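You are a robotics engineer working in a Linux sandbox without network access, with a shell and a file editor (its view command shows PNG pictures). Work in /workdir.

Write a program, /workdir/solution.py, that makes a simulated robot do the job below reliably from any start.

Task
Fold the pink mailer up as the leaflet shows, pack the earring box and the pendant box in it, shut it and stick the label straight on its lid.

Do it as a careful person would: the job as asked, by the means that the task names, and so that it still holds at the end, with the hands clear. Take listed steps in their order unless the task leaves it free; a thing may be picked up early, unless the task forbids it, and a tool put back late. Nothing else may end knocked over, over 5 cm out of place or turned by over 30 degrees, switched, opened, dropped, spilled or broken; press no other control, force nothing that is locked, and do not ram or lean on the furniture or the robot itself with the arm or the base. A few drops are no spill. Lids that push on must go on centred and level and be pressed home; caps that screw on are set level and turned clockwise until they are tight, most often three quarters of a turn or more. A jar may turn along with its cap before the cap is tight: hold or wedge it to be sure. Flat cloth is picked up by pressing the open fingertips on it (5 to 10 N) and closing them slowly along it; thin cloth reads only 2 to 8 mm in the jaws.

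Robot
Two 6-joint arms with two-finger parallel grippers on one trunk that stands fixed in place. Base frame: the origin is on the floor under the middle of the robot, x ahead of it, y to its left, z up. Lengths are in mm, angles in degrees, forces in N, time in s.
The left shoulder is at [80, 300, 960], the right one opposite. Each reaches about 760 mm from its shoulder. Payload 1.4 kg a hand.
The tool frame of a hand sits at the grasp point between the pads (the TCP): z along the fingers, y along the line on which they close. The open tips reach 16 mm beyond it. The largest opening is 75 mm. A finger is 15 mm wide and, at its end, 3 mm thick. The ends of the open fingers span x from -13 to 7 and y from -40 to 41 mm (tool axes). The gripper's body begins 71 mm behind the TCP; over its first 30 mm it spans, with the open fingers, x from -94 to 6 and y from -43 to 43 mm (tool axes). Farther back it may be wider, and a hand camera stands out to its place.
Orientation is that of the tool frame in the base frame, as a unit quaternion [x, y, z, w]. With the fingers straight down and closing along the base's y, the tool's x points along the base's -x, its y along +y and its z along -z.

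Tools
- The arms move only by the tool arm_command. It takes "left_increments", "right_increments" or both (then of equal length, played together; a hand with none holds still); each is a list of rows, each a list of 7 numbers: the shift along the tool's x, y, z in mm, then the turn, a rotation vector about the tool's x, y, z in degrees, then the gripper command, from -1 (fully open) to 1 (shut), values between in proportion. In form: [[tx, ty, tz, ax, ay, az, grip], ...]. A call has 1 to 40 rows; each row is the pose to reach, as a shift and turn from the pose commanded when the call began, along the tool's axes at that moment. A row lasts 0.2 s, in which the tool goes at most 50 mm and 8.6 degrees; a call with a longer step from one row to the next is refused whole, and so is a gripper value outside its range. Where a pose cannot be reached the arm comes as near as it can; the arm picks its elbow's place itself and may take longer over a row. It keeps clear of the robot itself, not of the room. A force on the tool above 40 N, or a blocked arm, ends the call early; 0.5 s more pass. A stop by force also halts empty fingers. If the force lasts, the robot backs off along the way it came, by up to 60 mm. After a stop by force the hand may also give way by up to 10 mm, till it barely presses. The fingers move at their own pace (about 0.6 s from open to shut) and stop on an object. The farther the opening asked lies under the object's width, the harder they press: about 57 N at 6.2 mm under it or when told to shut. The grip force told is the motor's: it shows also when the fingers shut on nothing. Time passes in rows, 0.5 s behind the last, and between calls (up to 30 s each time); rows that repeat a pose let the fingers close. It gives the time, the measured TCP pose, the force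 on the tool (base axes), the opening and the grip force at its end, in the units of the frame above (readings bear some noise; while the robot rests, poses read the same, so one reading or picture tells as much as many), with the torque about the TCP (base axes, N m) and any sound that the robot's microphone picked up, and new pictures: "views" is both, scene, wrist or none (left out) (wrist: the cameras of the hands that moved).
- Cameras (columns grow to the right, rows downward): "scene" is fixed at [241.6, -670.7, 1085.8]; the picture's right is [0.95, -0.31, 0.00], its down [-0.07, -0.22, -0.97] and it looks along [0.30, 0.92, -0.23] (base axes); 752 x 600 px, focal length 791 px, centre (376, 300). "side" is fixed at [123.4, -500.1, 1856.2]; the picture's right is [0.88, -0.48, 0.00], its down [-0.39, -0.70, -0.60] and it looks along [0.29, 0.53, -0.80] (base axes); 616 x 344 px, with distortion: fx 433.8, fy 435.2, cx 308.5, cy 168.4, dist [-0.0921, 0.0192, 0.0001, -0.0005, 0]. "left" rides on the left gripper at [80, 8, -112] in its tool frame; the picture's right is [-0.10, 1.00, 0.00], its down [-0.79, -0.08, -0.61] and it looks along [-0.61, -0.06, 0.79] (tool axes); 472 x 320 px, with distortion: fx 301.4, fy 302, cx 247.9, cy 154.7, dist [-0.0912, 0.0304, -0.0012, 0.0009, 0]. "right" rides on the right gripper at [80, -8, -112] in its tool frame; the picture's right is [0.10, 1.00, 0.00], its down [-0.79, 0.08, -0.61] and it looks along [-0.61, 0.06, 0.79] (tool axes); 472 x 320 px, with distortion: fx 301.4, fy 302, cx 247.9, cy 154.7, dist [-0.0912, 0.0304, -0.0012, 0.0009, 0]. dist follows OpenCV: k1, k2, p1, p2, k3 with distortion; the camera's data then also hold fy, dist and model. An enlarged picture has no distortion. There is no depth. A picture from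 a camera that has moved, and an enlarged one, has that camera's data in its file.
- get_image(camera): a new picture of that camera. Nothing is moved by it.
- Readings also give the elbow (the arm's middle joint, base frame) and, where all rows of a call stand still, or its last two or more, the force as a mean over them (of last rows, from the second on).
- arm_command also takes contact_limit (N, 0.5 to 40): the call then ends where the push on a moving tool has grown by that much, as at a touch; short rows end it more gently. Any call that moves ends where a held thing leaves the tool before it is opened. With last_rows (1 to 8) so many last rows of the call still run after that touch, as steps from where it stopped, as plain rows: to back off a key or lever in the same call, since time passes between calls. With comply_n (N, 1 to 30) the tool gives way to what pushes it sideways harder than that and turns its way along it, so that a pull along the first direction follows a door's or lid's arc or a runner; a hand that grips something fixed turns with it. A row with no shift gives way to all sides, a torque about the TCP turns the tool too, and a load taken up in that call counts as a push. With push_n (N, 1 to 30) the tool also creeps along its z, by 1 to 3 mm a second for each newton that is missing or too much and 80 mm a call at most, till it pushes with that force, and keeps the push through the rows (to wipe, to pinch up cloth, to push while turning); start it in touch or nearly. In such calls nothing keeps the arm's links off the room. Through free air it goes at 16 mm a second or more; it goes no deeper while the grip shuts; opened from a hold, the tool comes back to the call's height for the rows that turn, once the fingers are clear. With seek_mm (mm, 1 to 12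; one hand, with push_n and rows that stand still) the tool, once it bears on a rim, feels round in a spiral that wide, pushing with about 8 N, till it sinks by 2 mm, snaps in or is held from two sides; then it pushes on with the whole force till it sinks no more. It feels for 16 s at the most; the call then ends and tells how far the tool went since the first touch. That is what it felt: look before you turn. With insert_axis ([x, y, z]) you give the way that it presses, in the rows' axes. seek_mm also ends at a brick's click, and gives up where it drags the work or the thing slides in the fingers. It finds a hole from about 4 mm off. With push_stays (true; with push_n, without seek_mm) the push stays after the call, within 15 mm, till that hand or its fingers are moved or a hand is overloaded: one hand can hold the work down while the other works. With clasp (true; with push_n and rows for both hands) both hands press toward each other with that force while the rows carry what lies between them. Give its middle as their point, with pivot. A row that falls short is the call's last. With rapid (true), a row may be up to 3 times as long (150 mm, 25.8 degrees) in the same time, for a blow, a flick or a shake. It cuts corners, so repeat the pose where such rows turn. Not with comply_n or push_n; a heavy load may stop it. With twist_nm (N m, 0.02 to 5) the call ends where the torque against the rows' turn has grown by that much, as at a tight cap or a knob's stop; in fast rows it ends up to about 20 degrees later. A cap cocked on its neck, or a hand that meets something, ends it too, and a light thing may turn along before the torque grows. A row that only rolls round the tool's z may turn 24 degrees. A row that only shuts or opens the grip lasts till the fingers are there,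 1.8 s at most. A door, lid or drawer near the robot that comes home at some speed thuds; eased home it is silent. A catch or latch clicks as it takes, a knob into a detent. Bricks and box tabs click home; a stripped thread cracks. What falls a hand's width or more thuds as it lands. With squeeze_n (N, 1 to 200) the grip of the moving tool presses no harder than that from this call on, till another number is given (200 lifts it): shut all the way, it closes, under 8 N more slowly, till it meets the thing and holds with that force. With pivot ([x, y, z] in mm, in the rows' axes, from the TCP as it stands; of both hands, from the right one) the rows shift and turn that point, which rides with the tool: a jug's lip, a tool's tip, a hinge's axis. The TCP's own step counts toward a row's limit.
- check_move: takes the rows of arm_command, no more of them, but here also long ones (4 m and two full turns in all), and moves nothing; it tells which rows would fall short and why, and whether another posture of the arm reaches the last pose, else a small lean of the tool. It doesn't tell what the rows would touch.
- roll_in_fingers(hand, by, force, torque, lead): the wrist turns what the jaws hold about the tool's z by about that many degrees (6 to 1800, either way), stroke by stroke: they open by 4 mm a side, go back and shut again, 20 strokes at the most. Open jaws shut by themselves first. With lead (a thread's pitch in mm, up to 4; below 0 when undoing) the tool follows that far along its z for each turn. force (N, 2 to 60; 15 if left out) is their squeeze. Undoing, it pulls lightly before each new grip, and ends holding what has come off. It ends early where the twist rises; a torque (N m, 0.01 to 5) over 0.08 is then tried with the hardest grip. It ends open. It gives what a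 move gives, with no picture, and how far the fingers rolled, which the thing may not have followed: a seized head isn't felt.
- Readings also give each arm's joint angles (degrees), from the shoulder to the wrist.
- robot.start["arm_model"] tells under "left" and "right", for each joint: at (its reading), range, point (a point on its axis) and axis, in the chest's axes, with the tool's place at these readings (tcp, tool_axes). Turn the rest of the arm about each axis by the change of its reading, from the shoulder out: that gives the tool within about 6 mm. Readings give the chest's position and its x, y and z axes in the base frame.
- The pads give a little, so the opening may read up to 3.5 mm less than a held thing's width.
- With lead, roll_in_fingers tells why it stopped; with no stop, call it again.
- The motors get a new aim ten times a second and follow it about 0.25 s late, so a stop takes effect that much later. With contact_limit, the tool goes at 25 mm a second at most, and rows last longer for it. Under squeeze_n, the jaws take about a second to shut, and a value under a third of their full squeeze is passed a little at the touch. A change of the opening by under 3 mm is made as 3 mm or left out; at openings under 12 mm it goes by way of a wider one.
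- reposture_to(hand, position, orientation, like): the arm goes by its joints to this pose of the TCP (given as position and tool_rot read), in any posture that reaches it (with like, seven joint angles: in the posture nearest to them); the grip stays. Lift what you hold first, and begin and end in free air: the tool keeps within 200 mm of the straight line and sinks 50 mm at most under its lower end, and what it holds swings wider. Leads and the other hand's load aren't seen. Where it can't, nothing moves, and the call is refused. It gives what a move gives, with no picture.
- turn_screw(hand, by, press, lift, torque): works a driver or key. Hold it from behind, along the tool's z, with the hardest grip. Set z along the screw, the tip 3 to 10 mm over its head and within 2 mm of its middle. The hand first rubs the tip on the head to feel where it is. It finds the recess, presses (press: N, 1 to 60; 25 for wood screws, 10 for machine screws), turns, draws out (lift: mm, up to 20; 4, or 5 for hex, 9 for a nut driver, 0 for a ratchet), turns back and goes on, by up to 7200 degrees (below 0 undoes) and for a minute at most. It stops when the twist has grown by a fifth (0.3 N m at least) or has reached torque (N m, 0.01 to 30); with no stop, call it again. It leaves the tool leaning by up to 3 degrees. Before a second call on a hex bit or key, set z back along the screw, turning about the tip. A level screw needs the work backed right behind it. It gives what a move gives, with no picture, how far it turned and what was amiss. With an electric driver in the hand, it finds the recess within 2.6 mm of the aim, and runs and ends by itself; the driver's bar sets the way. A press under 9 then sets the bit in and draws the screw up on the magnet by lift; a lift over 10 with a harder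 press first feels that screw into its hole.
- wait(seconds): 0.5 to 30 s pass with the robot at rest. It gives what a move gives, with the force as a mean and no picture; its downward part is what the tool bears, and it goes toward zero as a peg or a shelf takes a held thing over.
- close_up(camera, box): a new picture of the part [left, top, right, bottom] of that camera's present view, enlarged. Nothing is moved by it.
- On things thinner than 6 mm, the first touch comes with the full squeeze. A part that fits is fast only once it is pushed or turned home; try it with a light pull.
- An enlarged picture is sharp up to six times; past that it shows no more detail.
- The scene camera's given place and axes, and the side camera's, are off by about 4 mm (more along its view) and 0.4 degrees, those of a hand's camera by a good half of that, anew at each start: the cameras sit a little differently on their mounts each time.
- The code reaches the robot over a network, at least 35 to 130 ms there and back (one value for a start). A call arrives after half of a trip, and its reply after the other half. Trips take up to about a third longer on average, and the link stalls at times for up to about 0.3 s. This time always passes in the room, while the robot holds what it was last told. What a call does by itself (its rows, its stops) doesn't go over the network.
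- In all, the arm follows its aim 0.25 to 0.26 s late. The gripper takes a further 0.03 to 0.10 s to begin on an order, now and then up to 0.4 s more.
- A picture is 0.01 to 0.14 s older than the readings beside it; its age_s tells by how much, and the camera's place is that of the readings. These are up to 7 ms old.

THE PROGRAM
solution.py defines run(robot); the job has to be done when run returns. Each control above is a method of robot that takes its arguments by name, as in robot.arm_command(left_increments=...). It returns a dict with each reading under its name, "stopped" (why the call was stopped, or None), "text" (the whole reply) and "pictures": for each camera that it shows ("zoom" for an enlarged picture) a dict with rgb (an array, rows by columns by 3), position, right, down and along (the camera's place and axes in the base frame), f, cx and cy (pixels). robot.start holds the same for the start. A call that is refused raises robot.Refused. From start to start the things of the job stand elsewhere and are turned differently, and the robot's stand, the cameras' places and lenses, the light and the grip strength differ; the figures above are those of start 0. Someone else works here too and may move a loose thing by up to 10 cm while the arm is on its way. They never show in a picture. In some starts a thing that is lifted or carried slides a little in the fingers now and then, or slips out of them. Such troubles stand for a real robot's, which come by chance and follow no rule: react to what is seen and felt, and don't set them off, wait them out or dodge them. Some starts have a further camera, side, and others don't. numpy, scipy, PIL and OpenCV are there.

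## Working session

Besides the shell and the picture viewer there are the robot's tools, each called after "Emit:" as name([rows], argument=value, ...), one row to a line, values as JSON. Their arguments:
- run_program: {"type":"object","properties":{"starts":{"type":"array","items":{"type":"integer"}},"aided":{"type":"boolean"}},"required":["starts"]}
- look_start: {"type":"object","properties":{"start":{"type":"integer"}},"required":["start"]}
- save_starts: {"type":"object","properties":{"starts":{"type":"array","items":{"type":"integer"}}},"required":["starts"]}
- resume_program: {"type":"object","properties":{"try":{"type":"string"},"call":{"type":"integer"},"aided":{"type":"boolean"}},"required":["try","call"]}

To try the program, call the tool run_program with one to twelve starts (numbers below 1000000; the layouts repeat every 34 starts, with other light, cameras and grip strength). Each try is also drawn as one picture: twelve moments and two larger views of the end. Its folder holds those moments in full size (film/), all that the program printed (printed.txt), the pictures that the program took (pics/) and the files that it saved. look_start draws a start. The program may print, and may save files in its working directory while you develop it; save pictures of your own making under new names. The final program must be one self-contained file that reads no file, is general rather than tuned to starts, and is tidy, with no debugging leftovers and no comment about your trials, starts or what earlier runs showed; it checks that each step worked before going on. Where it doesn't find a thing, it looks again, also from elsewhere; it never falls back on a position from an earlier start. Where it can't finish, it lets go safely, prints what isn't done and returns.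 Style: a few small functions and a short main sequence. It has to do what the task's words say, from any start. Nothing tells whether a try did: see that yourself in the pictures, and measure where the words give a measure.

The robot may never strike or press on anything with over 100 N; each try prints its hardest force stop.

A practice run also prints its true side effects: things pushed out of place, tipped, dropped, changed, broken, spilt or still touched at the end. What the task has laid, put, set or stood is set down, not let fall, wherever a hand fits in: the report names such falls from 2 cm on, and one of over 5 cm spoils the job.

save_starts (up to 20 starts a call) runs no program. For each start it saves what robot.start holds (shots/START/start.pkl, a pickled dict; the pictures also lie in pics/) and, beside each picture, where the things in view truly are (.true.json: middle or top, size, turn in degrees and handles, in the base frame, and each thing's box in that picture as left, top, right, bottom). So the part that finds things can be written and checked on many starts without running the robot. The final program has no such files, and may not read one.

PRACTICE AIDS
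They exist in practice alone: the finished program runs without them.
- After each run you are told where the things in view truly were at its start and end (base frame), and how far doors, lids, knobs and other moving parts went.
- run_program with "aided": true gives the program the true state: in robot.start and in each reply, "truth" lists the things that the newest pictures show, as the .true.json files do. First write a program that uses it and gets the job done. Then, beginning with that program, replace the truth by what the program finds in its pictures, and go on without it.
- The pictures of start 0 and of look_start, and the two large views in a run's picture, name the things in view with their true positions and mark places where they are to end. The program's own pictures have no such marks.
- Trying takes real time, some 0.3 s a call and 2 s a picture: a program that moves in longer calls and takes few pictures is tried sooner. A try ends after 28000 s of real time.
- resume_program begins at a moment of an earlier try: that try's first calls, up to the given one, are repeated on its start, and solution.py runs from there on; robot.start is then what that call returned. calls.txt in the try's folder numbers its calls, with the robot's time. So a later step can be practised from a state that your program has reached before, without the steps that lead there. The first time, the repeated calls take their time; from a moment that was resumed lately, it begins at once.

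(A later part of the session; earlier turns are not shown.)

Emit:
run_program(starts=[232,234,235,236,237,238,239,240,241,242,243,244], aided=true)

```text
start 232: the program ran to its end; ended at 718 s after 285 calls; force stops 0; side effects: none; picture: runs/116_start232/film.png
truly, at the start (base frame, mm): pink mailer middle [392.0, -101.0, 741.0], turned -83.0 degrees; earring box middle [623.0, 63.0, 749.0], turned 89.0 degrees; pink mailer inside top [396.0, -101.0, 742.0], turned -83.0 degrees; pendant box middle [550.0, 187.0, 749.0], turned 33.0 degrees; label middle [464.0, -368.0, 802.0], turned -80.0 degrees; pink mailer right front ear middle [326.0, -210.0, 741.0], turned to -0.0 degrees (shut 90.0, open 0.0); pink mailer right outer wall middle [405.0, -210.0, 741.0], turned to -0.0 degrees (shut 90.0, open 0.0); pink mailer right wall top middle [409.0, -241.0, 741.0], turned to -0.0 degrees (shut 90.0, open 0.0); pink mailer right inner wall middle [413.0, -272.0, 741.0], turned to -0.0 degrees (shut 90.0, open 0.0); pink mailer front wall middle [313.0, -111.0, 741.0], turned to 0.0 degrees (shut 90.0, open 0.0); pen finial middle [375.0, 400.0, 747.0], turned -90.0 degrees; pink mailer right back ear middle [482.0, -192.0, 741.0], turned to 0.0 degrees (shut 90.0, open 0.0); brass spacer bead middle [375.0, 490.0, 744.0], turned -90.0 degrees; label stand middle [466.0, -367.0, 771.0], turned -80.0 degrees; pink mailer back wall middle [472.0, -92.0, 741.0], turned to -0.0 degrees (shut 90.0, open 0.0); brass spacer bead middle [385.0, 330.0, 744.0], turned -90.0 degrees
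truly, at the end (base frame, mm): pink mailer middle [401.0, -11.0, 741.0], turned -87.0 degrees; earring box middle [572.0, 236.0, 749.0], turned 70.0 degrees; pink mailer inside top [405.0, -10.0, 742.0], turned -87.0 degrees; pendant box middle [313.0, 335.0, 749.0], turned 32.0 degrees; label middle [464.0, -368.0, 802.0], turned -80.0 degrees; daisy clay bead middle [385.0, 270.0, 748.0], turned -90.0 degrees; pink mailer left lid wing middle [448.0, 86.0, 850.0], turned to 0.4 degrees (shut 90.0, open 0.0); brass spacer bead middle [385.0, 330.0, 744.0], turned -90.0 degrees; pink mailer left wall top middle [396.0, 68.0, 799.0], turned to 89.6 degrees (shut 90.0, open 0.0); white clay bead middle [455.0, 270.0, 745.0], turned -90.0 degrees; pink mailer right wall top middle [406.0, -89.0, 799.0], turned to 88.3 degrees (shut 90.0, open 0.0); pink mailer right lid wing middle [459.0, -101.0, 850.0], turned to -0.3 degrees (shut 90.0, open 0.0); pink mailer left front ear middle [368.0, 66.0, 768.0], turned to 89.5 degrees (shut 90.0, open 0.0); pink mailer right front ear middle [377.0, -91.0, 768.0], turned to 89.4 degrees (shut 90.0, open 0.0); pink mailer left outer wall middle [396.0, 70.0, 770.0], turned to 89.5 degrees (shut 90.0, open 0.0); pink mailer left inner wall middle [397.0, 65.0, 771.0], turned to 89.7 degrees (shut 90.0, open 0.0)
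truly, parts that move: pink mailer right front ear turns from 90 (shut) to 0 (open) degrees: -0 at the start, -79.3 to 172.1 on the way, 89.4 at the end; pink mailer right outer wall turns from 90 (shut) to 0 (open) degrees: -0 at the start, -0 to 90.4 on the way, 89.5 at the end; pink mailer right wall top turns from 90 (shut) to 0 (open) degrees: -0 at the start, -0 to 100.3 on the way, 88.3 at the end; pink mailer right inner wall turns from 90 (shut) to 0 (open) degrees: -0 at the start, -0 to 105 on the way, 91 at the end; pink mailer front wall turns from 90 (shut) to 0 (open) degrees: 0 at the start, 0 to 164.2 on the way, 90.5 at the end; pink mailer right back ear turns from 90 (shut) to 0 (open) degrees: 0 at the start, 0 to 172 on the way, 89.5 at the end; pink mailer back wall turns from 90 (shut) to 0 (open) degrees: -0 at the start, -1.5 to 92.1 on the way, 89.2 at the end; pink mailer left inner wall turns from 90 (shut) to 0 (open) degrees: -0 at the start, -0.2 to 104.7 on the way, 89.7 at the end
285 DONE

start 234: the program ran to its end; ended at 705 s after 296 calls; force stops 0; side effects: none; picture: runs/116_start234/film.png
truly, at the start (base frame, mm): pink mailer middle [523.0, -67.0, 741.0], turned 62.0 degrees; earring box middle [315.0, 206.0, 749.0], turned 134.0 degrees; pink mailer inside top [519.0, -65.0, 742.0], turned 62.0 degrees; pendant box middle [408.0, 213.0, 749.0], turned -4.0 degrees; label middle [315.0, -288.0, 802.0], turned -97.0 degrees; pink mailer tuck flap middle [317.0, 45.0, 741.0], turned to -0.0 degrees (shut 90.0, open 0.0); pink mailer lid middle [383.0, 9.0, 741.0], turned to -0.0 degrees (shut 90.0, open 0.0); pink mailer right lid wing middle [427.0, 92.0, 741.0], turned to 0.0 degrees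 (shut 90.0, open 0.0); label stand middle [317.0, -289.0, 771.0], turned -97.0 degrees; pink mailer left lid wing middle [338.0, -73.0, 741.0], turned to 0.0 degrees (shut 90.0, open 0.0); pink mailer left back ear middle [406.0, -118.0, 741.0], turned to 0.0 degrees (shut 90.0, open 0.0); pink mailer back wall middle [452.0, -29.0, 741.0], turned to -0.0 degrees (shut 90.0, open 0.0); pink mailer right back ear middle [502.0, 59.0, 741.0], turned to 0.0 degrees (shut 90.0, open 0.0); pink mailer left inner wall middle [441.0, -218.0, 741.0], turned to -0.0 degrees (shut 90.0, open 0.0); pink mailer left wall top middle [456.0, -191.0, 741.0], turned to -0.0 degrees (shut 90.0, open 0.0); pink mailer left outer wall middle [471.0, -163.0, 741.0], turned to -0.0 degrees (shut 90.0, open 0.0)
truly, at the end (base frame, mm): pink mailer middle [404.0, 46.0, 741.0], turned -92.0 degrees; earring box middle [296.0, 320.0, 749.0], turned 123.0 degrees; pink mailer inside top [408.0, 46.0, 742.0], turned -92.0 degrees; pendant box middle [313.0, 420.0, 749.0], turned -30.0 degrees; label middle [315.0, -288.0, 802.0], turned -97.0 degrees; label stand middle [317.0, -289.0, 771.0], turned -97.0 degrees; daisy clay bead middle [385.0, 320.0, 748.0], turned -90.0 degrees; brass spacer bead middle [385.0, 380.0, 744.0], turned -90.0 degrees; pink mailer left lid wing middle [459.0, 138.0, 850.0], turned to 0.2 degrees (shut 90.0, open 0.0); pink mailer right lid wing middle [453.0, -50.0, 850.0], turned to 0.9 degrees (shut 90.0, open 0.0); pink mailer left wall top middle [406.0, 125.0, 799.0], turned to 88.9 degrees (shut 90.0, open 0.0); white clay bead middle [455.0, 320.0, 745.0], turned -90.0 degrees; pink mailer right wall top middle [402.0, -33.0, 799.0], turned to 87.6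 degrees (shut 90.0, open 0.0); pink mailer left front ear middle [378.0, 125.0, 768.0], turned to 89.4 degrees (shut 90.0, open 0.0); pink mailer right front ear middle [373.0, -32.0, 768.0], turned to 89.4 degrees (shut 90.0, open 0.0); pink mailer left outer wall middle [406.0, 127.0, 770.0], turned to 89.5 degrees (shut 90.0, open 0.0)
truly, parts that move: pink mailer tuck flap turns from 90 (shut) to 0 (open) degrees: -0 at the start, -0 to 0.5 on the way, 0.3 at the end; pink mailer lid turns from 90 (shut) to 0 (open) degrees: -0 at the start, -0.1 to 1.9 on the way, -0 at the end; pink mailer right lid wing turns from 90 (shut) to 0 (open) degrees: 0 at the start, 0 to 3.2 on the way, 0.9 at the end; pink mailer left lid wing turns from 90 (shut) to 0 (open) degrees: 0 at the start, 0 to 0.3 on the way, 0.2 at the end; pink mailer left back ear turns from 90 (shut) to 0 (open) degrees: 0 at the start, 0 to 172 on the way, 89.4 at the end; pink mailer back wall turns from 90 (shut) to 0 (open) degrees: -0 at the start, -1.2 to 92.2 on the way, 89.2 at the end; pink mailer right back ear turns from 90 (shut) to 0 (open) degrees: 0 at the start, 0 to 172 on the way, 89.5 at the end; pink mailer left inner wall turns from 90 (shut) to 0 (open) degrees: -0 at the start, -0 to 104.9 on the way, 90.4 at the end
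296 DONE

start 235: the program ran to its end; ended at 679 s after 279 calls; force stops 0; side effects: none; picture: runs/116_start235/film.png
truly, at the start (base frame, mm): pink mailer middle [380.0, 211.0, 741.0], turned -128.0 degrees; earring box middle [524.0, 407.0, 749.0], turned 10.0 degrees; pink mailer inside top [383.0, 208.0, 742.0], turned -128.0 degrees; pendant box middle [601.0, 287.0, 749.0], turned 117.0 degrees; label middle [553.0, -107.0, 802.0], turned -121.0 degrees; pink mailer front wall middle [317.0, 260.0, 741.0], turned to 0.0 degrees (shut 90.0, open 0.0); pink mailer right inner wall middle [275.0, 75.0, 741.0], turned to -0.0 degrees (shut 90.0, open 0.0); pink mailer right wall top middle [293.0, 99.0, 741.0], turned to -0.0 degrees (shut 90.0, open 0.0); pink mailer right front ear middle [257.0, 179.0, 741.0], turned to -0.0 degrees (shut 90.0, open 0.0); pink mailer right outer wall middle [313.0, 124.0, 741.0], turned to -0.0 degrees (shut 90.0, open 0.0); pink mailer left front ear middle [380.0, 338.0, 741.0], turned to -0.0 degrees (shut 90.0, open 0.0); pink mailer right back ear middle [380.0, 83.0, 741.0], turned to 0.0 degrees (shut 90.0, open 0.0); pink mailer left outer wall middle [448.0, 298.0, 741.0], turned to -0.0 degrees (shut 90.0, open 0.0); pink mailer right lid wing middle [449.0, 38.0, 741.0], turned to 0.0 degrees (shut 90.0, open 0.0); pink mailer left wall top middle [467.0, 322.0, 741.0], turned to -0.0 degrees (shut 90.0, open 0.0); pink mailer back wall middle [443.0, 162.0, 741.0], turned to -0.0 degrees (shut 90.0, open 0.0)
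truly, at the end (base frame, mm): pink mailer middle [385.0, 75.0, 741.0], turned -80.0 degrees; earring box middle [568.0, 455.0, 749.0], turned -90.0 degrees; pink mailer inside top [389.0, 76.0, 742.0], turned -80.0 degrees; pendant box middle [601.0, 287.0, 749.0], turned 117.0 degrees; label middle [553.0, -107.0, 802.0], turned -121.0 degrees; pink mailer left lid wing middle [422.0, 177.0, 850.0], turned to -1.4 degrees (shut 90.0, open 0.0); pink mailer left wall top middle [372.0, 153.0, 799.0], turned to 88.7 degrees (shut 90.0, open 0.0); pink mailer right wall top middle [398.0, -3.0, 799.0], turned to 88.2 degrees (shut 90.0, open 0.0); pink mailer right front ear middle [370.0, -7.0, 768.0], turned to 89.5 degrees (shut 90.0, open 0.0); pink mailer right lid wing middle [452.0, -9.0, 850.0], turned to 0.3 degrees (shut 90.0, open 0.0); pink mailer left outer wall middle [371.0, 155.0, 770.0], turned to 89.5 degrees (shut 90.0, open 0.0); pink mailer left front ear middle [344.0, 148.0, 768.0], turned to 89.5 degrees (shut 90.0, open 0.0); pink mailer left inner wall middle [372.0, 150.0, 771.0], turned to 90.5 degrees (shut 90.0, open 0.0); pink mailer right outer wall middle [398.0, -5.0, 770.0], turned to 89.5 degrees (shut 90.0, open 0.0); pink mailer right inner wall middle [397.0, 0.0, 771.0], turned to 91.1 degrees (shut 90.0, open 0.0); pink mailer left back ear middle [400.0, 157.0, 769.0], turned to 89.4 degrees (shut 90.0, open 0.0)
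truly, parts that move: pink mailer front wall turns from 90 (shut) to 0 (open) degrees: 0 at the start, 0 to 163.8 on the way, 90.9 at the end; pink mailer right inner wall turns from 90 (shut) to 0 (open) degrees: -0 at the start, -0 to 105.2 on the way, 91.1 at the end; pink mailer right wall top turns from 90 (shut) to 0 (open) degrees: -0 at the start, -0 to 100.6 on the way, 88.2 at the end; pink mailer right front ear turns from 90 (shut) to 0 (open) degrees: -0 at the start, -78 to 172.1 on the way, 89.5 at the end; pink mailer right outer wall turns from 90 (shut) to 0 (open) degrees: -0 at the start, -0 to 89.7 on the way, 89.5 at the end; pink mailer left front ear turns from 90 (shut) to 0 (open) degrees: -0 at the start, -78 to 172.1 on the way, 89.5 at the end; pink mailer right back ear turns from 90 (shut) to 0 (open) degrees: 0 at the start, -1.1 to 172 on the way, 89.4 at the end; pink mailer left outer wall turns from 90 (shut) to 0 (open) degrees: -0 at the start, -0.5 to 90.4 on the way, 89.5 at the end
279 DONE

start 236: the program ran to its end; ended at 1065 s after 410 calls; force stops 0; side effects: none; picture: runs/116_start236/film.png
truly, at the start (base frame, mm): pink mailer middle [452.0, 24.0, 741.0], turned -75.0 degrees; earring box middle [407.0, 331.0, 749.0], turned 74.0 degrees; pink mailer inside top [456.0, 25.0, 742.0], turned -75.0 degrees; pendant box middle [512.0, 278.0, 749.0], turned 46.0 degrees; label middle [621.0, -153.0, 802.0], turned -105.0 degrees; pink mailer right front ear middle [402.0, -94.0, 741.0], turned to -0.0 degrees (shut 90.0, open 0.0); pink mailer left inner wall middle [408.0, 190.0, 741.0], turned to -0.0 degrees (shut 90.0, open 0.0); pink mailer front wall middle [375.0, 3.0, 741.0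], turned to 0.0 degrees (shut 90.0, open 0.0); pink mailer left wall top middle [416.0, 160.0, 741.0], turned to -0.0 degrees (shut 90.0, open 0.0); daisy clay bead middle [435.0, 420.0, 748.0], turned -90.0 degrees; pink mailer right outer wall middle [480.0, -83.0, 741.0], turned to -0.0 degrees (shut 90.0, open 0.0); pink mailer left outer wall middle [424.0, 130.0, 741.0], turned to -0.0 degrees (shut 90.0, open 0.0); pink mailer right wall top middle [488.0, -113.0, 741.0], turned to -0.0 degrees (shut 90.0, open 0.0); pink mailer left front ear middle [351.0, 101.0, 741.0], turned to -0.0 degrees (shut 90.0, open 0.0); pink mailer right inner wall middle [496.0, -143.0, 741.0], turned to -0.0 degrees (shut 90.0, open 0.0); pink mailer left back ear middle [502.0, 141.0, 741.0], turned to 0.0 degrees (shut 90.0, open 0.0)
truly, at the end (base frame, mm): pink mailer middle [413.0, -5.0, 741.0], turned -80.0 degrees; earring box middle [407.0, 331.0, 749.0], turned 74.0 degrees; pink mailer inside top [417.0, -5.0, 742.0], turned -80.0 degrees; pendant box middle [542.0, 320.0, 749.0], turned 50.0 degrees; label middle [621.0, -153.0, 802.0], turned -105.0 degrees; pink mailer left lid wing middle [449.0, 96.0, 850.0], turned to 0.2 degrees (shut 90.0, open 0.0); pink mailer left wall top middle [400.0, 72.0, 799.0], turned to 88.9 degrees (shut 90.0, open 0.0); pink mailer left front ear middle [372.0, 67.0, 768.0], turned to 89.4 degrees (shut 90.0, open 0.0); pink mailer left outer wall middle [399.0, 75.0, 770.0], turned to 89.5 degrees (shut 90.0, open 0.0); pink mailer right wall top middle [427.0, -83.0, 799.0], turned to 87.3 degrees (shut 90.0, open 0.0); black clay slug middle [435.0, -370.0, 747.0], turned -90.0 degrees; pink mailer right front ear middle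 [399.0, -88.0, 768.0], turned to 89.4 degrees (shut 90.0, open 0.0); pink mailer left inner wall middle [400.0, 70.0, 771.0], turned to 90.4 degrees (shut 90.0, open 0.0); pink mailer right lid wing middle [482.0, -89.0, 850.0], turned to 0.2 degrees (shut 90.0, open 0.0); pink mailer left back ear middle [429.0, 77.0, 769.0], turned to 89.4 degrees (shut 90.0, open 0.0); pink mailer right outer wall middle [427.0, -85.0, 770.0], turned to 89.5 degrees (shut 90.0, open 0.0)
truly, parts that move: pink mailer right front ear turns from 90 (shut) to 0 (open) degrees: -0 at the start, -71.5 to 172.1 on the way, 89.4 at the end; pink mailer left inner wall turns from 90 (shut) to 0 (open) degrees: -0 at the start, -0.2 to 104.2 on the way, 90.4 at the end; pink mailer front wall turns from 90 (shut) to 0 (open) degrees: 0 at the start, -0.6 to 163.3 on the way, 90.2 at the end; pink mailer left wall top turns from 90 (shut) to 0 (open) degrees: -0 at the start, -0.1 to 101.2 on the way, 88.9 at the end; pink mailer right outer wall turns from 90 (shut) to 0 (open) degrees: -0 at the start, -0 to 90.3 on the way, 89.5 at the end; pink mailer left outer wall turns from 90 (shut) to 0 (open) degrees: -0 at the start, -0.4 to 89.7 on the way, 89.5 at the end; pink mailer right wall top turns from 90 (shut) to 0 (open) degrees: -0 at the start, -0 to 100.5 on the way, 87.3 at the end; pink mailer left front ear turns from 90 (shut) to 0 (open) degrees: -0 at the start, -71.5 to 172.1 on the way, 89.4 at the end
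410 DONE

start 237: the program ran to its end; ended at 810 s after 318 calls; force stops 0; side effects: none; picture: runs/116_start237/film.png
truly, at the start (base frame, mm): pink mailer middle [355.0, -1.0, 741.0], turned -83.0 degrees; earring box middle [501.0, 211.0, 749.0], turned 154.0 degrees; pink mailer inside top [359.0, 0.0, 742.0], turned -83.0 degrees; pendant box middle [242.0, 188.0, 749.0], turned 52.0 degrees; label middle [467.0, -319.0, 802.0], turned -57.0 degrees; pink mailer left wall top middle [338.0, 139.0, 741.0], turned to -0.0 degrees (shut 90.0, open 0.0); pink mailer left outer wall middle [342.0, 108.0, 741.0], turned to -0.0 degrees (shut 90.0, open 0.0); pink mailer left inner wall middle [335.0, 170.0, 741.0], turned to -0.0 degrees (shut 90.0, open 0.0); pink mailer left front ear middle [265.0, 90.0, 741.0], turned to -0.0 degrees (shut 90.0, open 0.0); pink mailer left back ear middle [421.0, 108.0, 741.0], turned to 0.0 degrees (shut 90.0, open 0.0); pink mailer front wall middle [276.0, -10.0, 741.0], turned to 0.0 degrees (shut 90.0, open 0.0); pink mailer right front ear middle [289.0, -110.0, 741.0], turned to -0.0 degrees (shut 90.0, open 0.0); pink mailer back wall middle [435.0, 9.0, 741.0], turned to -0.0 degrees (shut 90.0, open 0.0); daisy clay bead middle [335.0, 320.0, 748.0], turned -90.0 degrees; pink mailer left lid wing middle [503.0, 111.0, 741.0], turned to 0.0 degrees (shut 90.0, open 0.0); pink mailer right outer wall middle [368.0, -110.0, 741.0], turned to -0.0 degrees (shut 90.0, open 0.0)
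truly, at the end (base frame, mm): pink mailer middle [408.0, -15.0, 741.0], turned -90.0 degrees; earring box middle [520.0, 296.0, 749.0], turned -70.0 degrees; pink mailer inside top [412.0, -15.0, 742.0], turned -90.0 degrees; pendant box middle [526.0, 436.0, 749.0], turned 97.0 degrees; label middle [467.0, -319.0, 802.0], turned -57.0 degrees; daisy clay bead middle [335.0, 320.0, 748.0], turned -90.0 degrees; white clay bead middle [405.0, 320.0, 745.0], turned -90.0 degrees; pink mailer right lid wing middle [460.0, -109.0, 850.0], turned to 0.8 degrees (shut 90.0, open 0.0); pink mailer right wall top middle [408.0, -94.0, 799.0], turned to 88.9 degrees (shut 90.0, open 0.0); pink mailer left lid wing middle [461.0, 79.0, 850.0], turned to 0.3 degrees (shut 90.0, open 0.0); label stand middle [469.0, -318.0, 771.0], turned -57.0 degrees; pink mailer right front ear middle [379.0, -93.0, 768.0], turned to 89.4 degrees (shut 90.0, open 0.0); pink mailer left wall top middle [408.0, 64.0, 799.0], turned to 88.3 degrees (shut 90.0, open 0.0); brass spacer bead middle [335.0, 380.0, 744.0], turned -90.0 degrees; pink mailer right outer wall middle [408.0, -96.0, 770.0], turned to 89.5 degrees (shut 90.0, open 0.0); pink mailer left front ear middle [380.0, 64.0, 768.0], turned to 89.4 degrees (shut 90.0, open 0.0)
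truly, parts that move: pink mailer left wall top turns from 90 (shut) to 0 (open) degrees: -0 at the start, -0.5 to 101.1 on the way, 88.3 at the end; pink mailer left outer wall turns from 90 (shut) to 0 (open) degrees: -0 at the start, -2.2 to 90.4 on the way, 89.5 at the end; pink mailer left inner wall turns from 90 (shut) to 0 (open) degrees: -0 at the start, -0.4 to 106.2 on the way, 91 at the end; pink mailer left front ear turns from 90 (shut) to 0 (open) degrees: -0 at the start, -78.1 to 172.1 on the way, 89.4 at the end; pink mailer left back ear turns from 90 (shut) to 0 (open) degrees: 0 at the start, 0 to 172 on the way, 89.5 at the end; pink mailer front wall turns from 90 (shut) to 0 (open) degrees: 0 at the start, 0 to 163.8 on the way, 89.9 at the end; pink mailer right front ear turns from 90 (shut) to 0 (open) degrees: -0 at the start, -78.1 to 172.1 on the way, 89.4 at the end; pink mailer back wall turns from 90 (shut) to 0 (open) degrees: -0 at the start, -0.7 to 92 on the way, 89.2 at the end
318 DONE

start 238: the program ran to its end; ended at 743 s after 294 calls; force stops 0; side effects: none; picture: runs/116_start238/film.png
truly, at the start (base frame, mm): pink mailer middle [469.0, 100.0, 741.0], turned -128.0 degrees; earring box middle [446.0, 298.0, 749.0], turned 168.0 degrees; pink mailer inside top [473.0, 98.0, 742.0], turned -128.0 degrees; pendant box middle [551.0, 358.0, 749.0], turned -48.0 degrees; label middle [582.0, -185.0, 802.0], turned -103.0 degrees; pink mailer right inner wall middle [363.0, -35.0, 741.0], turned to -0.0 degrees (shut 90.0, open 0.0); pink mailer right wall top middle [382.0, -11.0, 741.0], turned to -0.0 degrees (shut 90.0, open 0.0); pink mailer right front ear middle [346.0, 70.0,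 741.0], turned to -0.0 degrees (shut 90.0, open 0.0); pink mailer right outer wall middle [401.0, 14.0, 741.0], turned to -0.0 degrees (shut 90.0, open 0.0); pink mailer front wall middle [407.0, 150.0, 741.0], turned to 0.0 degrees (shut 90.0, open 0.0); pink mailer left front ear middle [470.0, 228.0, 741.0], turned to -0.0 degrees (shut 90.0, open 0.0); pink mailer right back ear middle [468.0, -27.0, 741.0], turned to 0.0 degrees (shut 90.0, open 0.0); pink mailer left outer wall middle [538.0, 187.0, 741.0], turned to -0.0 degrees (shut 90.0, open 0.0); pink mailer left wall top middle [557.0, 211.0, 741.0], turned to -0.0 degrees (shut 90.0, open 0.0); pink mailer left inner wall middle [576.0, 235.0, 741.0], turned to -0.0 degrees (shut 90.0, open 0.0); daisy clay bead middle [485.0, 470.0, 748.0], turned -90.0 degrees
truly, at the end (base frame, mm): pink mailer middle [433.0, 28.0, 773.0], turned -86.0 degrees; earring box middle [408.0, 359.0, 749.0], turned 149.0 degrees; pink mailer inside top [436.0, 29.0, 771.0], turned -86.0 degrees; pendant box middle [510.0, 400.0, 749.0], turned -51.0 degrees; label middle [582.0, -185.0, 802.0], turned -103.0 degrees; pink mailer left inner wall middle [420.0, 200.0, 774.0], turned to 0.5 degrees (shut 90.0, open 0.0); pink mailer left wall top middle [422.0, 169.0, 773.0], turned to 0.6 degrees (shut 90.0, open 0.0); pink mailer right inner wall middle [446.0, -143.0, 773.0], turned to -0.0 degrees (shut 90.0, open 0.0); pink mailer left front ear middle [421.0, 106.0, 811.0], turned to 91.1 degrees (shut 90.0, open 0.0); pink mailer left outer wall middle [424.0, 138.0, 773.0], turned to 0.2 degrees (shut 90.0, open 0.0); pink mailer right wall top middle [444.0, -112.0, 773.0], turned to -0.0 degrees (shut 90.0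, open 0.0); pink mailer right outer wall middle [441.0, -81.0, 773.0], turned to 0.5 degrees (shut 90.0, open 0.0); pink mailer right front ear middle [433.0, -50.0, 811.0], turned to 91.5 degrees (shut 90.0, open 0.0); black clay slug middle [485.0, -320.0, 747.0], turned -90.0 degrees; pink mailer left back ear middle [494.0, 111.0, 763.0], turned to 90.9 degrees (shut 90.0, open 0.0); pink mailer front wall middle [411.0, 27.0, 826.0], turned to 91.6 degrees (shut 90.0, open 0.0)
truly, parts that move: pink mailer right inner wall turns from 90 (shut) to 0 (open) degrees: -0 at the start, -0 to -0 on the way, -0 at the end; pink mailer right wall top turns from 90 (shut) to 0 (open) degrees: -0 at the start, -0 to -0 on the way, -0 at the end; pink mailer right front ear turns from 90 (shut) to 0 (open) degrees: -0 at the start, -78.9 to 172.1 on the way, 91.5 at the end; pink mailer right outer wall turns from 90 (shut) to 0 (open) degrees: -0 at the start, -0.1 to 0.7 on the way, 0.5 at the end; pink mailer front wall turns from 90 (shut) to 0 (open) degrees: 0 at the start, 0 to 164.1 on the way, 91.6 at the end; pink mailer left front ear turns from 90 (shut) to 0 (open) degrees: -0 at the start, -78.9 to 172.1 on the way, 91.1 at the end; pink mailer right back ear turns from 90 (shut) to 0 (open) degrees: 0 at the start, -0.4 to 172 on the way, 89.8 at the end; pink mailer left outer wall turns from 90 (shut) to 0 (open) degrees: -0 at the start, -0 to 7.4 on the way, 0.2 at the end
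294 GAVE UP stand the back wall up and roll a side wall

start 239: the program ran to its end; ended at 666 s after 276 calls; force stops 0; side effects: none; picture: runs/116_start239/film.png
truly, at the start (base frame, mm): pink mailer middle [444.0, -70.0, 741.0], turned -95.0 degrees; earring box middle [663.0, 160.0, 749.0], turned -19.0 degrees; pink mailer inside top [448.0, -70.0, 742.0], turned -95.0 degrees; pendant box middle [626.0, 81.0, 749.0], turned -97.0 degrees; label middle [622.0, -351.0, 802.0], turned -125.0 degrees; brass spacer bead middle [475.0, 490.0, 744.0], turned -90.0 degrees; pen finial middle [475.0, 400.0, 747.0], turned -90.0 degrees; pink mailer right front ear middle [357.0, -163.0, 741.0], turned to -0.0 degrees (shut 90.0, open 0.0); pink mailer front wall middle [365.0, -62.0, 741.0], turned to 0.0 degrees (shut 90.0, open 0.0); pink mailer right outer wall middle [434.0, -179.0, 741.0], turned to -0.0 degrees (shut 90.0, open 0.0); pink mailer right wall top middle [431.0, -210.0, 741.0], turned to -0.0 degrees (shut 90.0, open 0.0); pink mailer right inner wall middle [429.0, -241.0, 741.0], turned to -0.0 degrees (shut 90.0, open 0.0); brass spacer bead middle [485.0, 330.0, 744.0], turned -90.0 degrees; ink refill middle [585.0, 570.0, 777.0], turned -90.0 degrees; marble pen holder middle [585.0, 430.0, 761.0], turned -90.0 degrees; pen parts block middle [585.0, 570.0, 757.0], turned -90.0 degrees
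truly, at the end (base frame, mm): pink mailer middle [454.0, -7.0, 741.0], turned -75.0 degrees; earring box middle [417.0, 412.0, 749.0], turned -19.0 degrees; pink mailer inside top [457.0, -6.0, 742.0], turned -75.0 degrees; pendant box middle [414.0, 335.0, 749.0], turned -90.0 degrees; label middle [622.0, -351.0, 802.0], turned -125.0 degrees; pink mailer left lid wing middle [480.0, 98.0, 850.0], turned to -1.4 degrees (shut 90.0, open 0.0); daisy clay bead middle [485.0, 270.0, 748.0], turned -90.0 degrees; pink mailer left wall top middle [433.0, 69.0, 799.0], turned to 87.8 degrees (shut 90.0, open 0.0); brass spacer bead middle [485.0, 330.0, 744.0], turned -90.0 degrees; pink mailer left outer wall middle [432.0, 71.0, 770.0], turned to 89.5 degrees (shut 90.0, open 0.0); pink mailer right wall top middle [475.0, -83.0, 799.0], turned to 88.6 degrees (shut 90.0, open 0.0); pink mailer right front ear middle [447.0, -90.0, 768.0], turned to 89.5 degrees (shut 90.0, open 0.0); pink mailer left inner wall middle [433.0, 66.0, 771.0], turned to 91.5 degrees (shut 90.0, open 0.0); pink mailer left front ear middle [405.0, 61.0, 768.0], turned to 89.5 degrees (shut 90.0, open 0.0); pink mailer left back ear middle [461.0, 76.0, 769.0], turned to 89.5 degrees (shut 90.0, open 0.0); pink mailer right lid wing middle [529.0, -84.0, 850.0], turned to 1.0 degrees (shut 90.0, open 0.0)
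truly, parts that move: pink mailer right front ear turns from 90 (shut) to 0 (open) degrees: -0 at the start, -76.7 to 172.1 on the way, 89.5 at the end; pink mailer front wall turns from 90 (shut) to 0 (open) degrees: 0 at the start, 0 to 163.4 on the way, 90.7 at the end; pink mailer right outer wall turns from 90 (shut) to 0 (open) degrees: -0 at the start, -0 to 89.7 on the way, 89.5 at the end; pink mailer right wall top turns from 90 (shut) to 0 (open) degrees: -0 at the start, -0 to 100.2 on the way, 88.6 at the end; pink mailer right inner wall turns from 90 (shut) to 0 (open) degrees: -0 at the start, -0 to 105.8 on the way, 90.7 at the end; pink mailer left inner wall turns from 90 (shut) to 0 (open) degrees: -0 at the start, -0 to 105.3 on the way, 91.5 at the end; pink mailer left wall top turns from 90 (shut) to 0 (open) degrees: -0 at the start, -0 to 99.9 on the way, 87.8 at the end; pink mailer left front ear turns from 90 (shut) to 0 (open) degrees: -0 at the start, -76.7 to 172.1 on the way, 89.5 at the end
276 DONE

start 240: the program ran to its end; ended at 705 s after 291 calls; force stops 0; side effects: none; picture: runs/116_start240/film.png
truly, at the start (base frame, mm): pink mailer middle [392.0, -14.0, 741.0], turned -72.0 degrees; earring box middle [458.0, 164.0, 749.0], turned -29.0 degrees; pink mailer inside top [395.0, -13.0, 742.0], turned -72.0 degrees; pendant box middle [578.0, 147.0, 751.0], turned -121.0 degrees; label middle [527.0, -309.0, 802.0], turned -105.0 degrees; brass spacer bead middle [375.0, 490.0, 744.0], turned -90.0 degrees; ink refill middle [485.0, 570.0, 777.0], turned -90.0 degrees; pen finial middle [375.0, 400.0, 747.0], turned -90.0 degrees; pen parts block middle [485.0, 570.0, 757.0], turned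 -90.0 degrees; marble pen holder middle [485.0, 430.0, 761.0], turned -90.0 degrees; pink mailer right front ear middle [349.0, -134.0, 741.0], turned to -0.0 degrees (shut 90.0, open 0.0); pen barrel middle [530.0, 570.0, 783.0], turned -90.0 degrees; pink mailer front wall middle [316.0, -39.0, 741.0], turned to 0.0 degrees (shut 90.0, open 0.0); brass spacer bead middle [385.0, 330.0, 744.0], turned -90.0 degrees; pink mailer right outer wall middle [426.0, -118.0, 741.0], turned to -0.0 degrees (shut 90.0, open 0.0); pink mailer right wall top middle [436.0, -148.0, 741.0], turned to -0.0 degrees (shut 90.0, open 0.0)
truly, at the end (base frame, mm): pink mailer middle [373.0, -23.0, 741.0], turned -88.0 degrees; earring box middle [569.0, 297.0, 749.0], turned 110.0 degrees; pink mailer inside top [377.0, -23.0, 742.0], turned -88.0 degrees; pendant box middle [312.0, 337.0, 749.0], turned -135.0 degrees; label middle [527.0, -309.0, 802.0], turned -105.0 degrees; daisy clay bead middle [385.0, 270.0, 748.0], turned -90.0 degrees; pink mailer left lid wing middle [423.0, 73.0, 850.0], turned to 0.4 degrees (shut 90.0, open 0.0); pink mailer right lid wing middle [429.0, -115.0, 850.0], turned to 1.1 degrees (shut 90.0, open 0.0); pink mailer left wall top middle [371.0, 56.0, 799.0], turned to 88.1 degrees (shut 90.0, open 0.0); pink mailer right wall top middle [376.0, -102.0, 799.0], turned to 87.5 degrees (shut 90.0, open 0.0); brass spacer bead middle [385.0, 330.0, 744.0], turned -90.0 degrees; pink mailer left front ear middle [341.0, 55.0, 769.0], turned to 89.4 degrees (shut 90.0, open 0.0); pink mailer right front ear middle [347.0, -102.0, 769.0], turned to 89.4 degrees (shut 90.0, open 0.0); pink mailer left outer wall middle [370.0, 58.0, 770.0], turned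 to 89.5 degrees (shut 90.0, open 0.0); pink mailer left inner wall middle [371.0, 53.0, 771.0], turned to 91.2 degrees (shut 90.0, open 0.0); pink mailer right outer wall middle [376.0, -104.0, 770.0], turned to 89.5 degrees (shut 90.0, open 0.0)
truly, parts that move: pink mailer right front ear turns from 90 (shut) to 0 (open) degrees: -0 at the start, -78.7 to 172.1 on the way, 89.4 at the end; pink mailer front wall turns from 90 (shut) to 0 (open) degrees: 0 at the start, 0 to 164 on the way, 89.2 at the end; pink mailer right outer wall turns from 90 (shut) to 0 (open) degrees: -0 at the start, -0.1 to 90.4 on the way, 89.5 at the end; pink mailer right wall top turns from 90 (shut) to 0 (open) degrees: -0 at the start, -0 to 100.6 on the way, 87.5 at the end; pink mailer left inner wall turns from 90 (shut) to 0 (open) degrees: -0 at the start, -0 to 105.5 on the way, 91.2 at the end; pink mailer right inner wall turns from 90 (shut) to 0 (open) degrees: -0 at the start, -0 to 103.8 on the way, 91.7 at the end; pink mailer left back ear turns from 90 (shut) to 0 (open) degrees: 0 at the start, -1.6 to 172 on the way, 89.4 at the end; pink mailer left wall top turns from 90 (shut) to 0 (open) degrees: -0 at the start, -0.2 to 100.6 on the way, 88.1 at the end
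291 DONE

start 241: the program ran to its end; ended at 730 s after 298 calls; force stops 0; side effects: none; picture: runs/116_start241/film.png
truly, at the start (base frame, mm): pink mailer middle [428.0, -49.0, 741.0], turned 23.0 degrees; earring box middle [516.0, 227.0, 749.0], turned 13.0 degrees; pink mailer inside top [427.0, -45.0, 742.0], turned 23.0 degrees; pendant box middle [652.0, 167.0, 749.0], turned -1.0 degrees; label middle [373.0, -309.0, 802.0], turned -104.0 degrees; pink mailer left front ear middle [366.0, -160.0, 741.0], turned to -0.0 degrees (shut 90.0, open 0.0); pink mailer left outer wall middle [327.0, -91.0, 741.0], turned to -0.0 degrees (shut 90.0, open 0.0); pink mailer left wall top middle [298.0, -103.0, 741.0], turned to -0.0 degrees (shut 90.0, open 0.0); brass spacer bead middle [425.0, 540.0, 744.0], turned -90.0 degrees; pink mailer left inner wall middle [270.0, -115.0, 741.0], turned to -0.0 degrees (shut 90.0, open 0.0); label stand middle [375.0, -309.0, 771.0], turned -104.0 degrees; pink mailer front wall middle [459.0, -122.0, 741.0], turned to 0.0 degrees (shut 90.0, open 0.0); pen finial middle [425.0, 450.0, 747.0], turned -90.0 degrees; pink mailer left back ear middle [305.0, -15.0, 741.0], turned to 0.0 degrees (shut 90.0, open 0.0); brass spacer bead middle [435.0, 380.0, 744.0], turned -90.0 degrees; ink refill middle [535.0, 620.0, 777.0], turned -90.0 degrees
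truly, at the end (base frame, mm): pink mailer middle [425.0, 23.0, 771.0], turned -96.0 degrees; earring box middle [363.0, 344.0, 749.0], turned 32.0 degrees; pink mailer inside top [428.0, 23.0, 770.0], turned -96.0 degrees; pendant box middle [602.0, 262.0, 749.0], turned 41.0 degrees; label middle [373.0, -309.0, 802.0], turned -104.0 degrees; pink mailer right inner wall middle [409.0, -148.0, 773.0], turned to 0.7 degrees (shut 90.0, open 0.0); pink mailer right wall top middle [411.0, -118.0, 772.0], turned to 0.8 degrees (shut 90.0, open 0.0); label stand middle [375.0, -309.0, 771.0], turned -104.0 degrees; pink mailer left inner wall middle [442.0, 194.0, 772.0], turned to -0.1 degrees (shut 90.0, open 0.0); daisy clay bead middle [435.0, 320.0, 748.0], turned -90.0 degrees; pink mailer right front ear middle [410.0, -54.0, 810.0], turned to 90.5 degrees (shut 90.0, open 0.0); pink mailer right outer wall middle [414.0, -86.0, 772.0], turned to 0.5 degrees (shut 90.0, open 0.0); pink mailer left wall top middle [439.0, 164.0, 772.0], turned to -0.1 degrees (shut 90.0, open 0.0); brass spacer bead middle [435.0, 380.0, 744.0], turned -90.0 degrees; pink mailer left front ear middle [426.0, 102.0, 810.0], turned to 90.5 degrees (shut 90.0, open 0.0); pink mailer left outer wall middle [435.0, 133.0, 772.0], turned to 0.4 degrees (shut 90.0, open 0.0)
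truly, parts that move: pink mailer left front ear turns from 90 (shut) to 0 (open) degrees: -0 at the start, -77.8 to 172.1 on the way, 90.5 at the end; pink mailer left outer wall turns from 90 (shut) to 0 (open) degrees: -0 at the start, -0.1 to 0.6 on the way, 0.4 at the end; pink mailer left wall top turns from 90 (shut) to 0 (open) degrees: -0 at the start, -0.1 to 0.1 on the way, -0.1 at the end; pink mailer left inner wall turns from 90 (shut) to 0 (open) degrees: -0 at the start, -0.1 to -0 on the way, -0.1 at the end; pink mailer front wall turns from 90 (shut) to 0 (open) degrees: 0 at the start, 0 to 163.7 on the way, 90.4 at the end; pink mailer left back ear turns from 90 (shut) to 0 (open) degrees: 0 at the start, 0 to 172 on the way, 90.7 at the end; pink mailer tuck flap turns from 90 (shut) to 0 (open) degrees: -0 at the start, -0 to 0.5 on the way, 0.5 at the end; pink mailer lid turns from 90 (shut) to 0 (open) degrees: -0 at the start, -0.1 to 2 on the way, -0.1 at the end
298 GAVE UP stand the back wall up and roll a side wall

start 242: the program ran to its end; ended at 785 s after 309 calls; force stops 0; side effects: none; picture: runs/116_start242/film.png
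truly, at the start (base frame, mm): pink mailer middle [448.0, 54.0, 741.0], turned -114.0 degrees; earring box middle [450.0, 297.0, 749.0], turned -178.0 degrees; pink mailer inside top [452.0, 52.0, 742.0], turned -114.0 degrees; pendant box middle [632.0, 194.0, 749.0], turned -37.0 degrees; label middle [626.0, -235.0, 802.0], turned -111.0 degrees; pink mailer right inner wall middle [377.0, -103.0, 741.0], turned to -0.0 degrees (shut 90.0, open 0.0); pink mailer right wall top middle [390.0, -75.0, 741.0], turned to -0.0 degrees (shut 90.0, open 0.0); pink mailer right front ear middle [335.0, -5.0, 741.0], turned to -0.0 degrees (shut 90.0, open 0.0); pink mailer right outer wall middle [403.0, -46.0, 741.0], turned to -0.0 degrees (shut 90.0, open 0.0); pen finial middle [475.0, 500.0, 747.0], turned -90.0 degrees; brass spacer bead middle [475.0, 590.0, 744.0], turned -90.0 degrees; pink mailer right back ear middle [478.0, -70.0, 741.0], turned to 0.0 degrees (shut 90.0, open 0.0); brass spacer bead middle [485.0, 430.0, 744.0], turned -90.0 degrees; pink mailer front wall middle [376.0, 87.0, 741.0], turned to 0.0 degrees (shut 90.0, open 0.0); daisy clay bead middle [485.0, 370.0, 748.0], turned -90.0 degrees; pink mailer right lid wing middle [555.0, -98.0, 741.0], turned to 0.0 degrees (shut 90.0, open 0.0)
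truly, at the end (base frame, mm): pink mailer middle [454.0, 38.0, 769.0], turned -102.0 degrees; earring box middle [391.0, 339.0, 749.0], turned 148.0 degrees; pink mailer inside top [458.0, 37.0, 768.0], turned -102.0 degrees; pendant box middle [633.0, 303.0, 749.0], turned -50.0 degrees; label middle [626.0, -235.0, 802.0], turned -111.0 degrees; pink mailer right inner wall middle [420.0, -131.0, 771.0], turned to 0.7 degrees (shut 90.0, open 0.0); pink mailer right wall top middle [426.0, -101.0, 770.0], turned to 0.6 degrees (shut 90.0, open 0.0); pink mailer left inner wall middle [490.0, 206.0, 770.0], turned to 0.7 degrees (shut 90.0, open 0.0); pink mailer right outer wall middle [432.0, -70.0, 769.0], turned to 0.7 degrees (shut 90.0, open 0.0); pink mailer right front ear middle [429.0, -37.0, 809.0], turned to 90.7 degrees (shut 90.0, open 0.0); pink mailer left wall top middle [483.0, 176.0, 770.0], turned to 0.8 degrees (shut 90.0, open 0.0); daisy clay bead middle [485.0, 370.0, 748.0], turned -90.0 degrees; pink mailer left front ear middle [461.0, 116.0, 809.0], turned to 89.3 degrees (shut 90.0, open 0.0); pink mailer left outer wall middle [477.0, 145.0, 769.0], turned to 0.4 degrees (shut 90.0, open 0.0); brass spacer bead middle [485.0, 430.0, 744.0], turned -90.0 degrees; pink mailer right back ear middle [507.0, -53.0, 763.0], turned to 90.8 degrees (shut 90.0, open 0.0)
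truly, parts that move: pink mailer right inner wall turns from 90 (shut) to 0 (open) degrees: -0 at the start, -0 to 3.9 on the way, 0.7 at the end; pink mailer right wall top turns from 90 (shut) to 0 (open) degrees: -0 at the start, -0 to 4.3 on the way, 0.6 at the end; pink mailer right front ear turns from 90 (shut) to 0 (open) degrees: -0 at the start, -73.6 to 172.1 on the way, 90.7 at the end; pink mailer right outer wall turns from 90 (shut) to 0 (open) degrees: -0 at the start, -0.4 to 8 on the way, 0.7 at the end; pink mailer right back ear turns from 90 (shut) to 0 (open) degrees: 0 at the start, 0 to 172 on the way, 90.8 at the end; pink mailer front wall turns from 90 (shut) to 0 (open) degrees: 0 at the start, 0 to 162.3 on the way, 87.2 at the end; pink mailer right lid wing turns from 90 (shut) to 0 (open) degrees: 0 at the start, 0 to 0.7 on the way, 0.6 at the end; pink mailer left front ear turns from 90 (shut) to 0 (open) degrees: -0 at the start, -73.6 to 172.1 on the way, 89.3 at the end
309 GAVE UP stand the back wall up and roll a side wall

start 243: the program ran to its end; ended at 730 s after 294 calls; force stops 0; side effects: none; picture: runs/116_start243/film.png
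truly, at the start (base frame, mm): pink mailer middle [402.0, 155.0, 741.0], turned -75.0 degrees; earring box middle [607.0, 253.0, 751.0], turned -101.0 degrees; pink mailer inside top [406.0, 156.0, 742.0], turned -75.0 degrees; pendant box middle [456.0, 399.0, 749.0], turned -119.0 degrees; label middle [558.0, -187.0, 802.0], turned -103.0 degrees; pink mailer left wall top middle [365.0, 291.0, 741.0], turned to 0.0 degrees (shut 90.0, open 0.0); pink mailer left outer wall middle [373.0, 261.0, 741.0], turned to -0.0 degrees (shut 90.0, open 0.0); pink mailer left front ear middle [300.0, 231.0, 741.0], turned to -0.0 degrees (shut 90.0, open 0.0); pink mailer left inner wall middle [357.0, 321.0, 741.0], turned to 0.0 degrees (shut 90.0, open 0.0); pink mailer left back ear middle [451.0, 272.0, 741.0], turned to 0.0 degrees (shut 90.0, open 0.0); pink mailer front wall middle [325.0, 134.0, 741.0], turned to -0.0 degrees (shut 90.0, open 0.0); pink mailer right front ear middle [352.0, 37.0, 741.0], turned to -0.0 degrees (shut 90.0, open 0.0); pink mailer back wall middle [479.0, 175.0, 741.0], turned to -0.0 degrees (shut 90.0, open 0.0); pink mailer left lid wing middle [532.0, 287.0, 741.0], turned to 0.0 degrees (shut 90.0, open 0.0); pink mailer right wall top middle [438.0, 18.0, 741.0], turned to -0.0 degrees (shut 90.0, open 0.0); pink mailer right outer wall middle [430.0, 48.0, 741.0], turned to -0.0 degrees (shut 90.0, open 0.0)
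truly, at the end (base frame, mm): pink mailer middle [429.0, 15.0, 769.0], turned -86.0 degrees; earring box middle [542.0, 420.0, 749.0], turned -69.0 degrees; pink mailer inside top [432.0, 15.0, 768.0], turned -86.0 degrees; pendant box middle [363.0, 477.0, 749.0], turned -110.0 degrees; label middle [558.0, -187.0, 802.0], turned -103.0 degrees; pink mailer left inner wall middle [416.0, 186.0, 770.0], turned to 0.2 degrees (shut 90.0, open 0.0); pink mailer right inner wall middle [442.0, -156.0, 770.0], turned to -0.0 degrees (shut 90.0, open 0.0); pink mailer right wall top middle [440.0, -126.0, 769.0], turned to -0.0 degrees (shut 90.0, open 0.0); pink mailer left wall top middle [418.0, 156.0, 769.0], turned to 0.2 degrees (shut 90.0, open 0.0); pink mailer right front ear middle [426.0, -64.0, 807.0], turned to 90.8 degrees (shut 90.0, open 0.0); pink mailer right outer wall middle [437.0, -95.0, 769.0], turned to 0.6 degrees (shut 90.0, open 0.0); black clay slug middle [435.0, -320.0, 747.0], turned -90.0 degrees; pink mailer left outer wall middle [420.0, 125.0, 769.0], turned to 0.2 degrees (shut 90.0, open 0.0); pink mailer left front ear middle [414.0, 92.0, 807.0], turned to 91.1 degrees (shut 90.0, open 0.0); purple clay slug middle [505.0, -325.0, 747.0], turned -90.0 degrees; pink mailer front wall middle [402.0, 13.0, 821.0], turned to 91.5 degrees (shut 90.0, open 0.0)
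truly, parts that move: pink mailer left wall top turns from 90 (shut) to 0 (open) degrees: 0 at the start, 0 to 1 on the way, 0.2 at the end; pink mailer left outer wall turns from 90 (shut) to 0 (open) degrees: -0 at the start, -0 to 7.3 on the way, 0.2 at the end; pink mailer left front ear turns from 90 (shut) to 0 (open) degrees: -0 at the start, -74.7 to 172.1 on the way, 91.1 at the end; pink mailer left inner wall turns from 90 (shut) to 0 (open) degrees: 0 at the start, 0 to 0.8 on the way, 0.2 at the end; pink mailer left back ear turns from 90 (shut) to 0 (open) degrees: 0 at the start, 0 to 172 on the way, 90.4 at the end; pink mailer front wall turns from 90 (shut) to 0 (open) degrees: -0 at the start, -0 to 162.6 on the way, 91.5 at the end; pink mailer right front ear turns from 90 (shut) to 0 (open) degrees: -0 at the start, -74.7 to 172.1 on the way, 90.8 at the end; pink mailer back wall turns from 90 (shut) to 0 (open) degrees: -0 at the start, -1 to 91 on the way, 33.7 at the end
294 GAVE UP stand the back wall up and roll a side wall

start 244: the program ran to its end; ended at 667 s after 273 calls; force stops 0; side effects: none; picture: runs/116_start244/film.png
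truly, at the start (base frame, mm): pink mailer middle [308.0, -19.0, 741.0], turned -110.0 degrees; earring box middle [438.0, 205.0, 749.0], turned -85.0 degrees; pink mailer inside top [311.0, -20.0, 742.0], turned -110.0 degrees; pendant box middle [540.0, 191.0, 749.0], turned 14.0 degrees; label middle [444.0, -318.0, 802.0], turned -65.0 degrees; pink mailer right outer wall middle [269.0, -122.0, 741.0], turned to -0.0 degrees (shut 90.0, open 0.0); pink mailer right back ear middle [346.0, -140.0, 741.0], turned to 0.0 degrees (shut 90.0, open 0.0); pink mailer right wall top middle [258.0, -151.0, 741.0], turned to -0.0 degrees (shut 90.0, open 0.0); pink mailer back wall middle [383.0, -47.0, 741.0], turned to -0.0 degrees (shut 90.0, open 0.0); pink mailer right inner wall middle [248.0, -180.0, 741.0], turned to -0.0 degrees (shut 90.0, open 0.0); pink mailer right front ear middle [199.0, -85.0, 741.0], turned to -0.0 degrees (shut 90.0, open 0.0); pink mailer right lid wing middle [425.0, -162.0, 741.0], turned to 0.0 degrees (shut 90.0, open 0.0); pink mailer front wall middle [233.0, 9.0, 741.0], turned to 0.0 degrees (shut 90.0, open 0.0); pink mailer lid middle [456.0, -74.0, 741.0], turned to -0.0 degrees (shut 90.0, open 0.0); pink mailer left front ear middle [269.0, 103.0, 741.0], turned to -0.0 degrees (shut 90.0, open 0.0); pink mailer left wall top middle [357.0, 114.0, 741.0], turned to -0.0 degrees (shut 90.0, open 0.0)
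truly, at the end (base frame, mm): pink mailer middle [351.0, 37.0, 741.0], turned -91.0 degrees; earring box middle [517.0, 299.0, 749.0], turned 180.0 degrees; pink mailer inside top [355.0, 37.0, 742.0], turned -91.0 degrees; pendant box middle [521.0, 438.0, 749.0], turned 90.0 degrees; label middle [444.0, -318.0, 802.0], turned -65.0 degrees; daisy clay bead middle [335.0, 320.0, 748.0], turned -90.0 degrees; pink mailer right lid wing middle [403.0, -58.0, 850.0], turned to 0.5 degrees (shut 90.0, open 0.0); pink mailer left lid wing middle [405.0, 130.0, 850.0], turned to 1.1 degrees (shut 90.0, open 0.0); white clay bead middle [405.0, 320.0, 745.0], turned -90.0 degrees; pink mailer left wall top middle [352.0, 116.0, 799.0], turned to 89.2 degrees (shut 90.0, open 0.0); pink mailer right wall top middle [350.0, -42.0, 799.0], turned to 88.2 degrees (shut 90.0, open 0.0); pink mailer left front ear middle [323.0, 116.0, 768.0], turned to 89.4 degrees (shut 90.0, open 0.0); pink clay bead middle [405.0, 380.0, 746.0], turned -90.0 degrees; pink mailer left outer wall middle [352.0, 118.0, 770.0], turned to 89.5 degrees (shut 90.0, open 0.0); pink mailer right front ear middle [321.0, -41.0, 768.0], turned to 89.4 degrees (shut 90.0, open 0.0); pink mailer right outer wall middle [350.0, -44.0, 770.0], turned to 89.5 degrees (shut 90.0, open 0.0)
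truly, parts that move: pink mailer right outer wall turns from 90 (shut) to 0 (open) degrees: -0 at the start, -0 to 90.3 on the way, 89.5 at the end; pink mailer right back ear turns from 90 (shut) to 0 (open) degrees: 0 at the start, -0.1 to 172 on the way, 89.4 at the end; pink mailer right wall top turns from 90 (shut) to 0 (open) degrees: -0 at the start, -0 to 100.7 on the way, 88.2 at the end; pink mailer back wall turns from 90 (shut) to 0 (open) degrees: -0 at the start, -1.1 to 92.2 on the way, 89.1 at the end; pink mailer right inner wall turns from 90 (shut) to 0 (open) degrees: -0 at the start, -0 to 104.9 on the way, 91.1 at the end; pink mailer right front ear turns from 90 (shut) to 0 (open) degrees: -0 at the start, -78.3 to 172.1 on the way, 89.4 at the end; pink mailer right lid wing turns from 90 (shut) to 0 (open) degrees: 0 at the start, 0 to 0.6 on the way, 0.5 at the end; pink mailer front wall turns from 90 (shut) to 0 (open) degrees: 0 at the start, 0 to 163.8 on the way, 89.9 at the end
273 DONE
```

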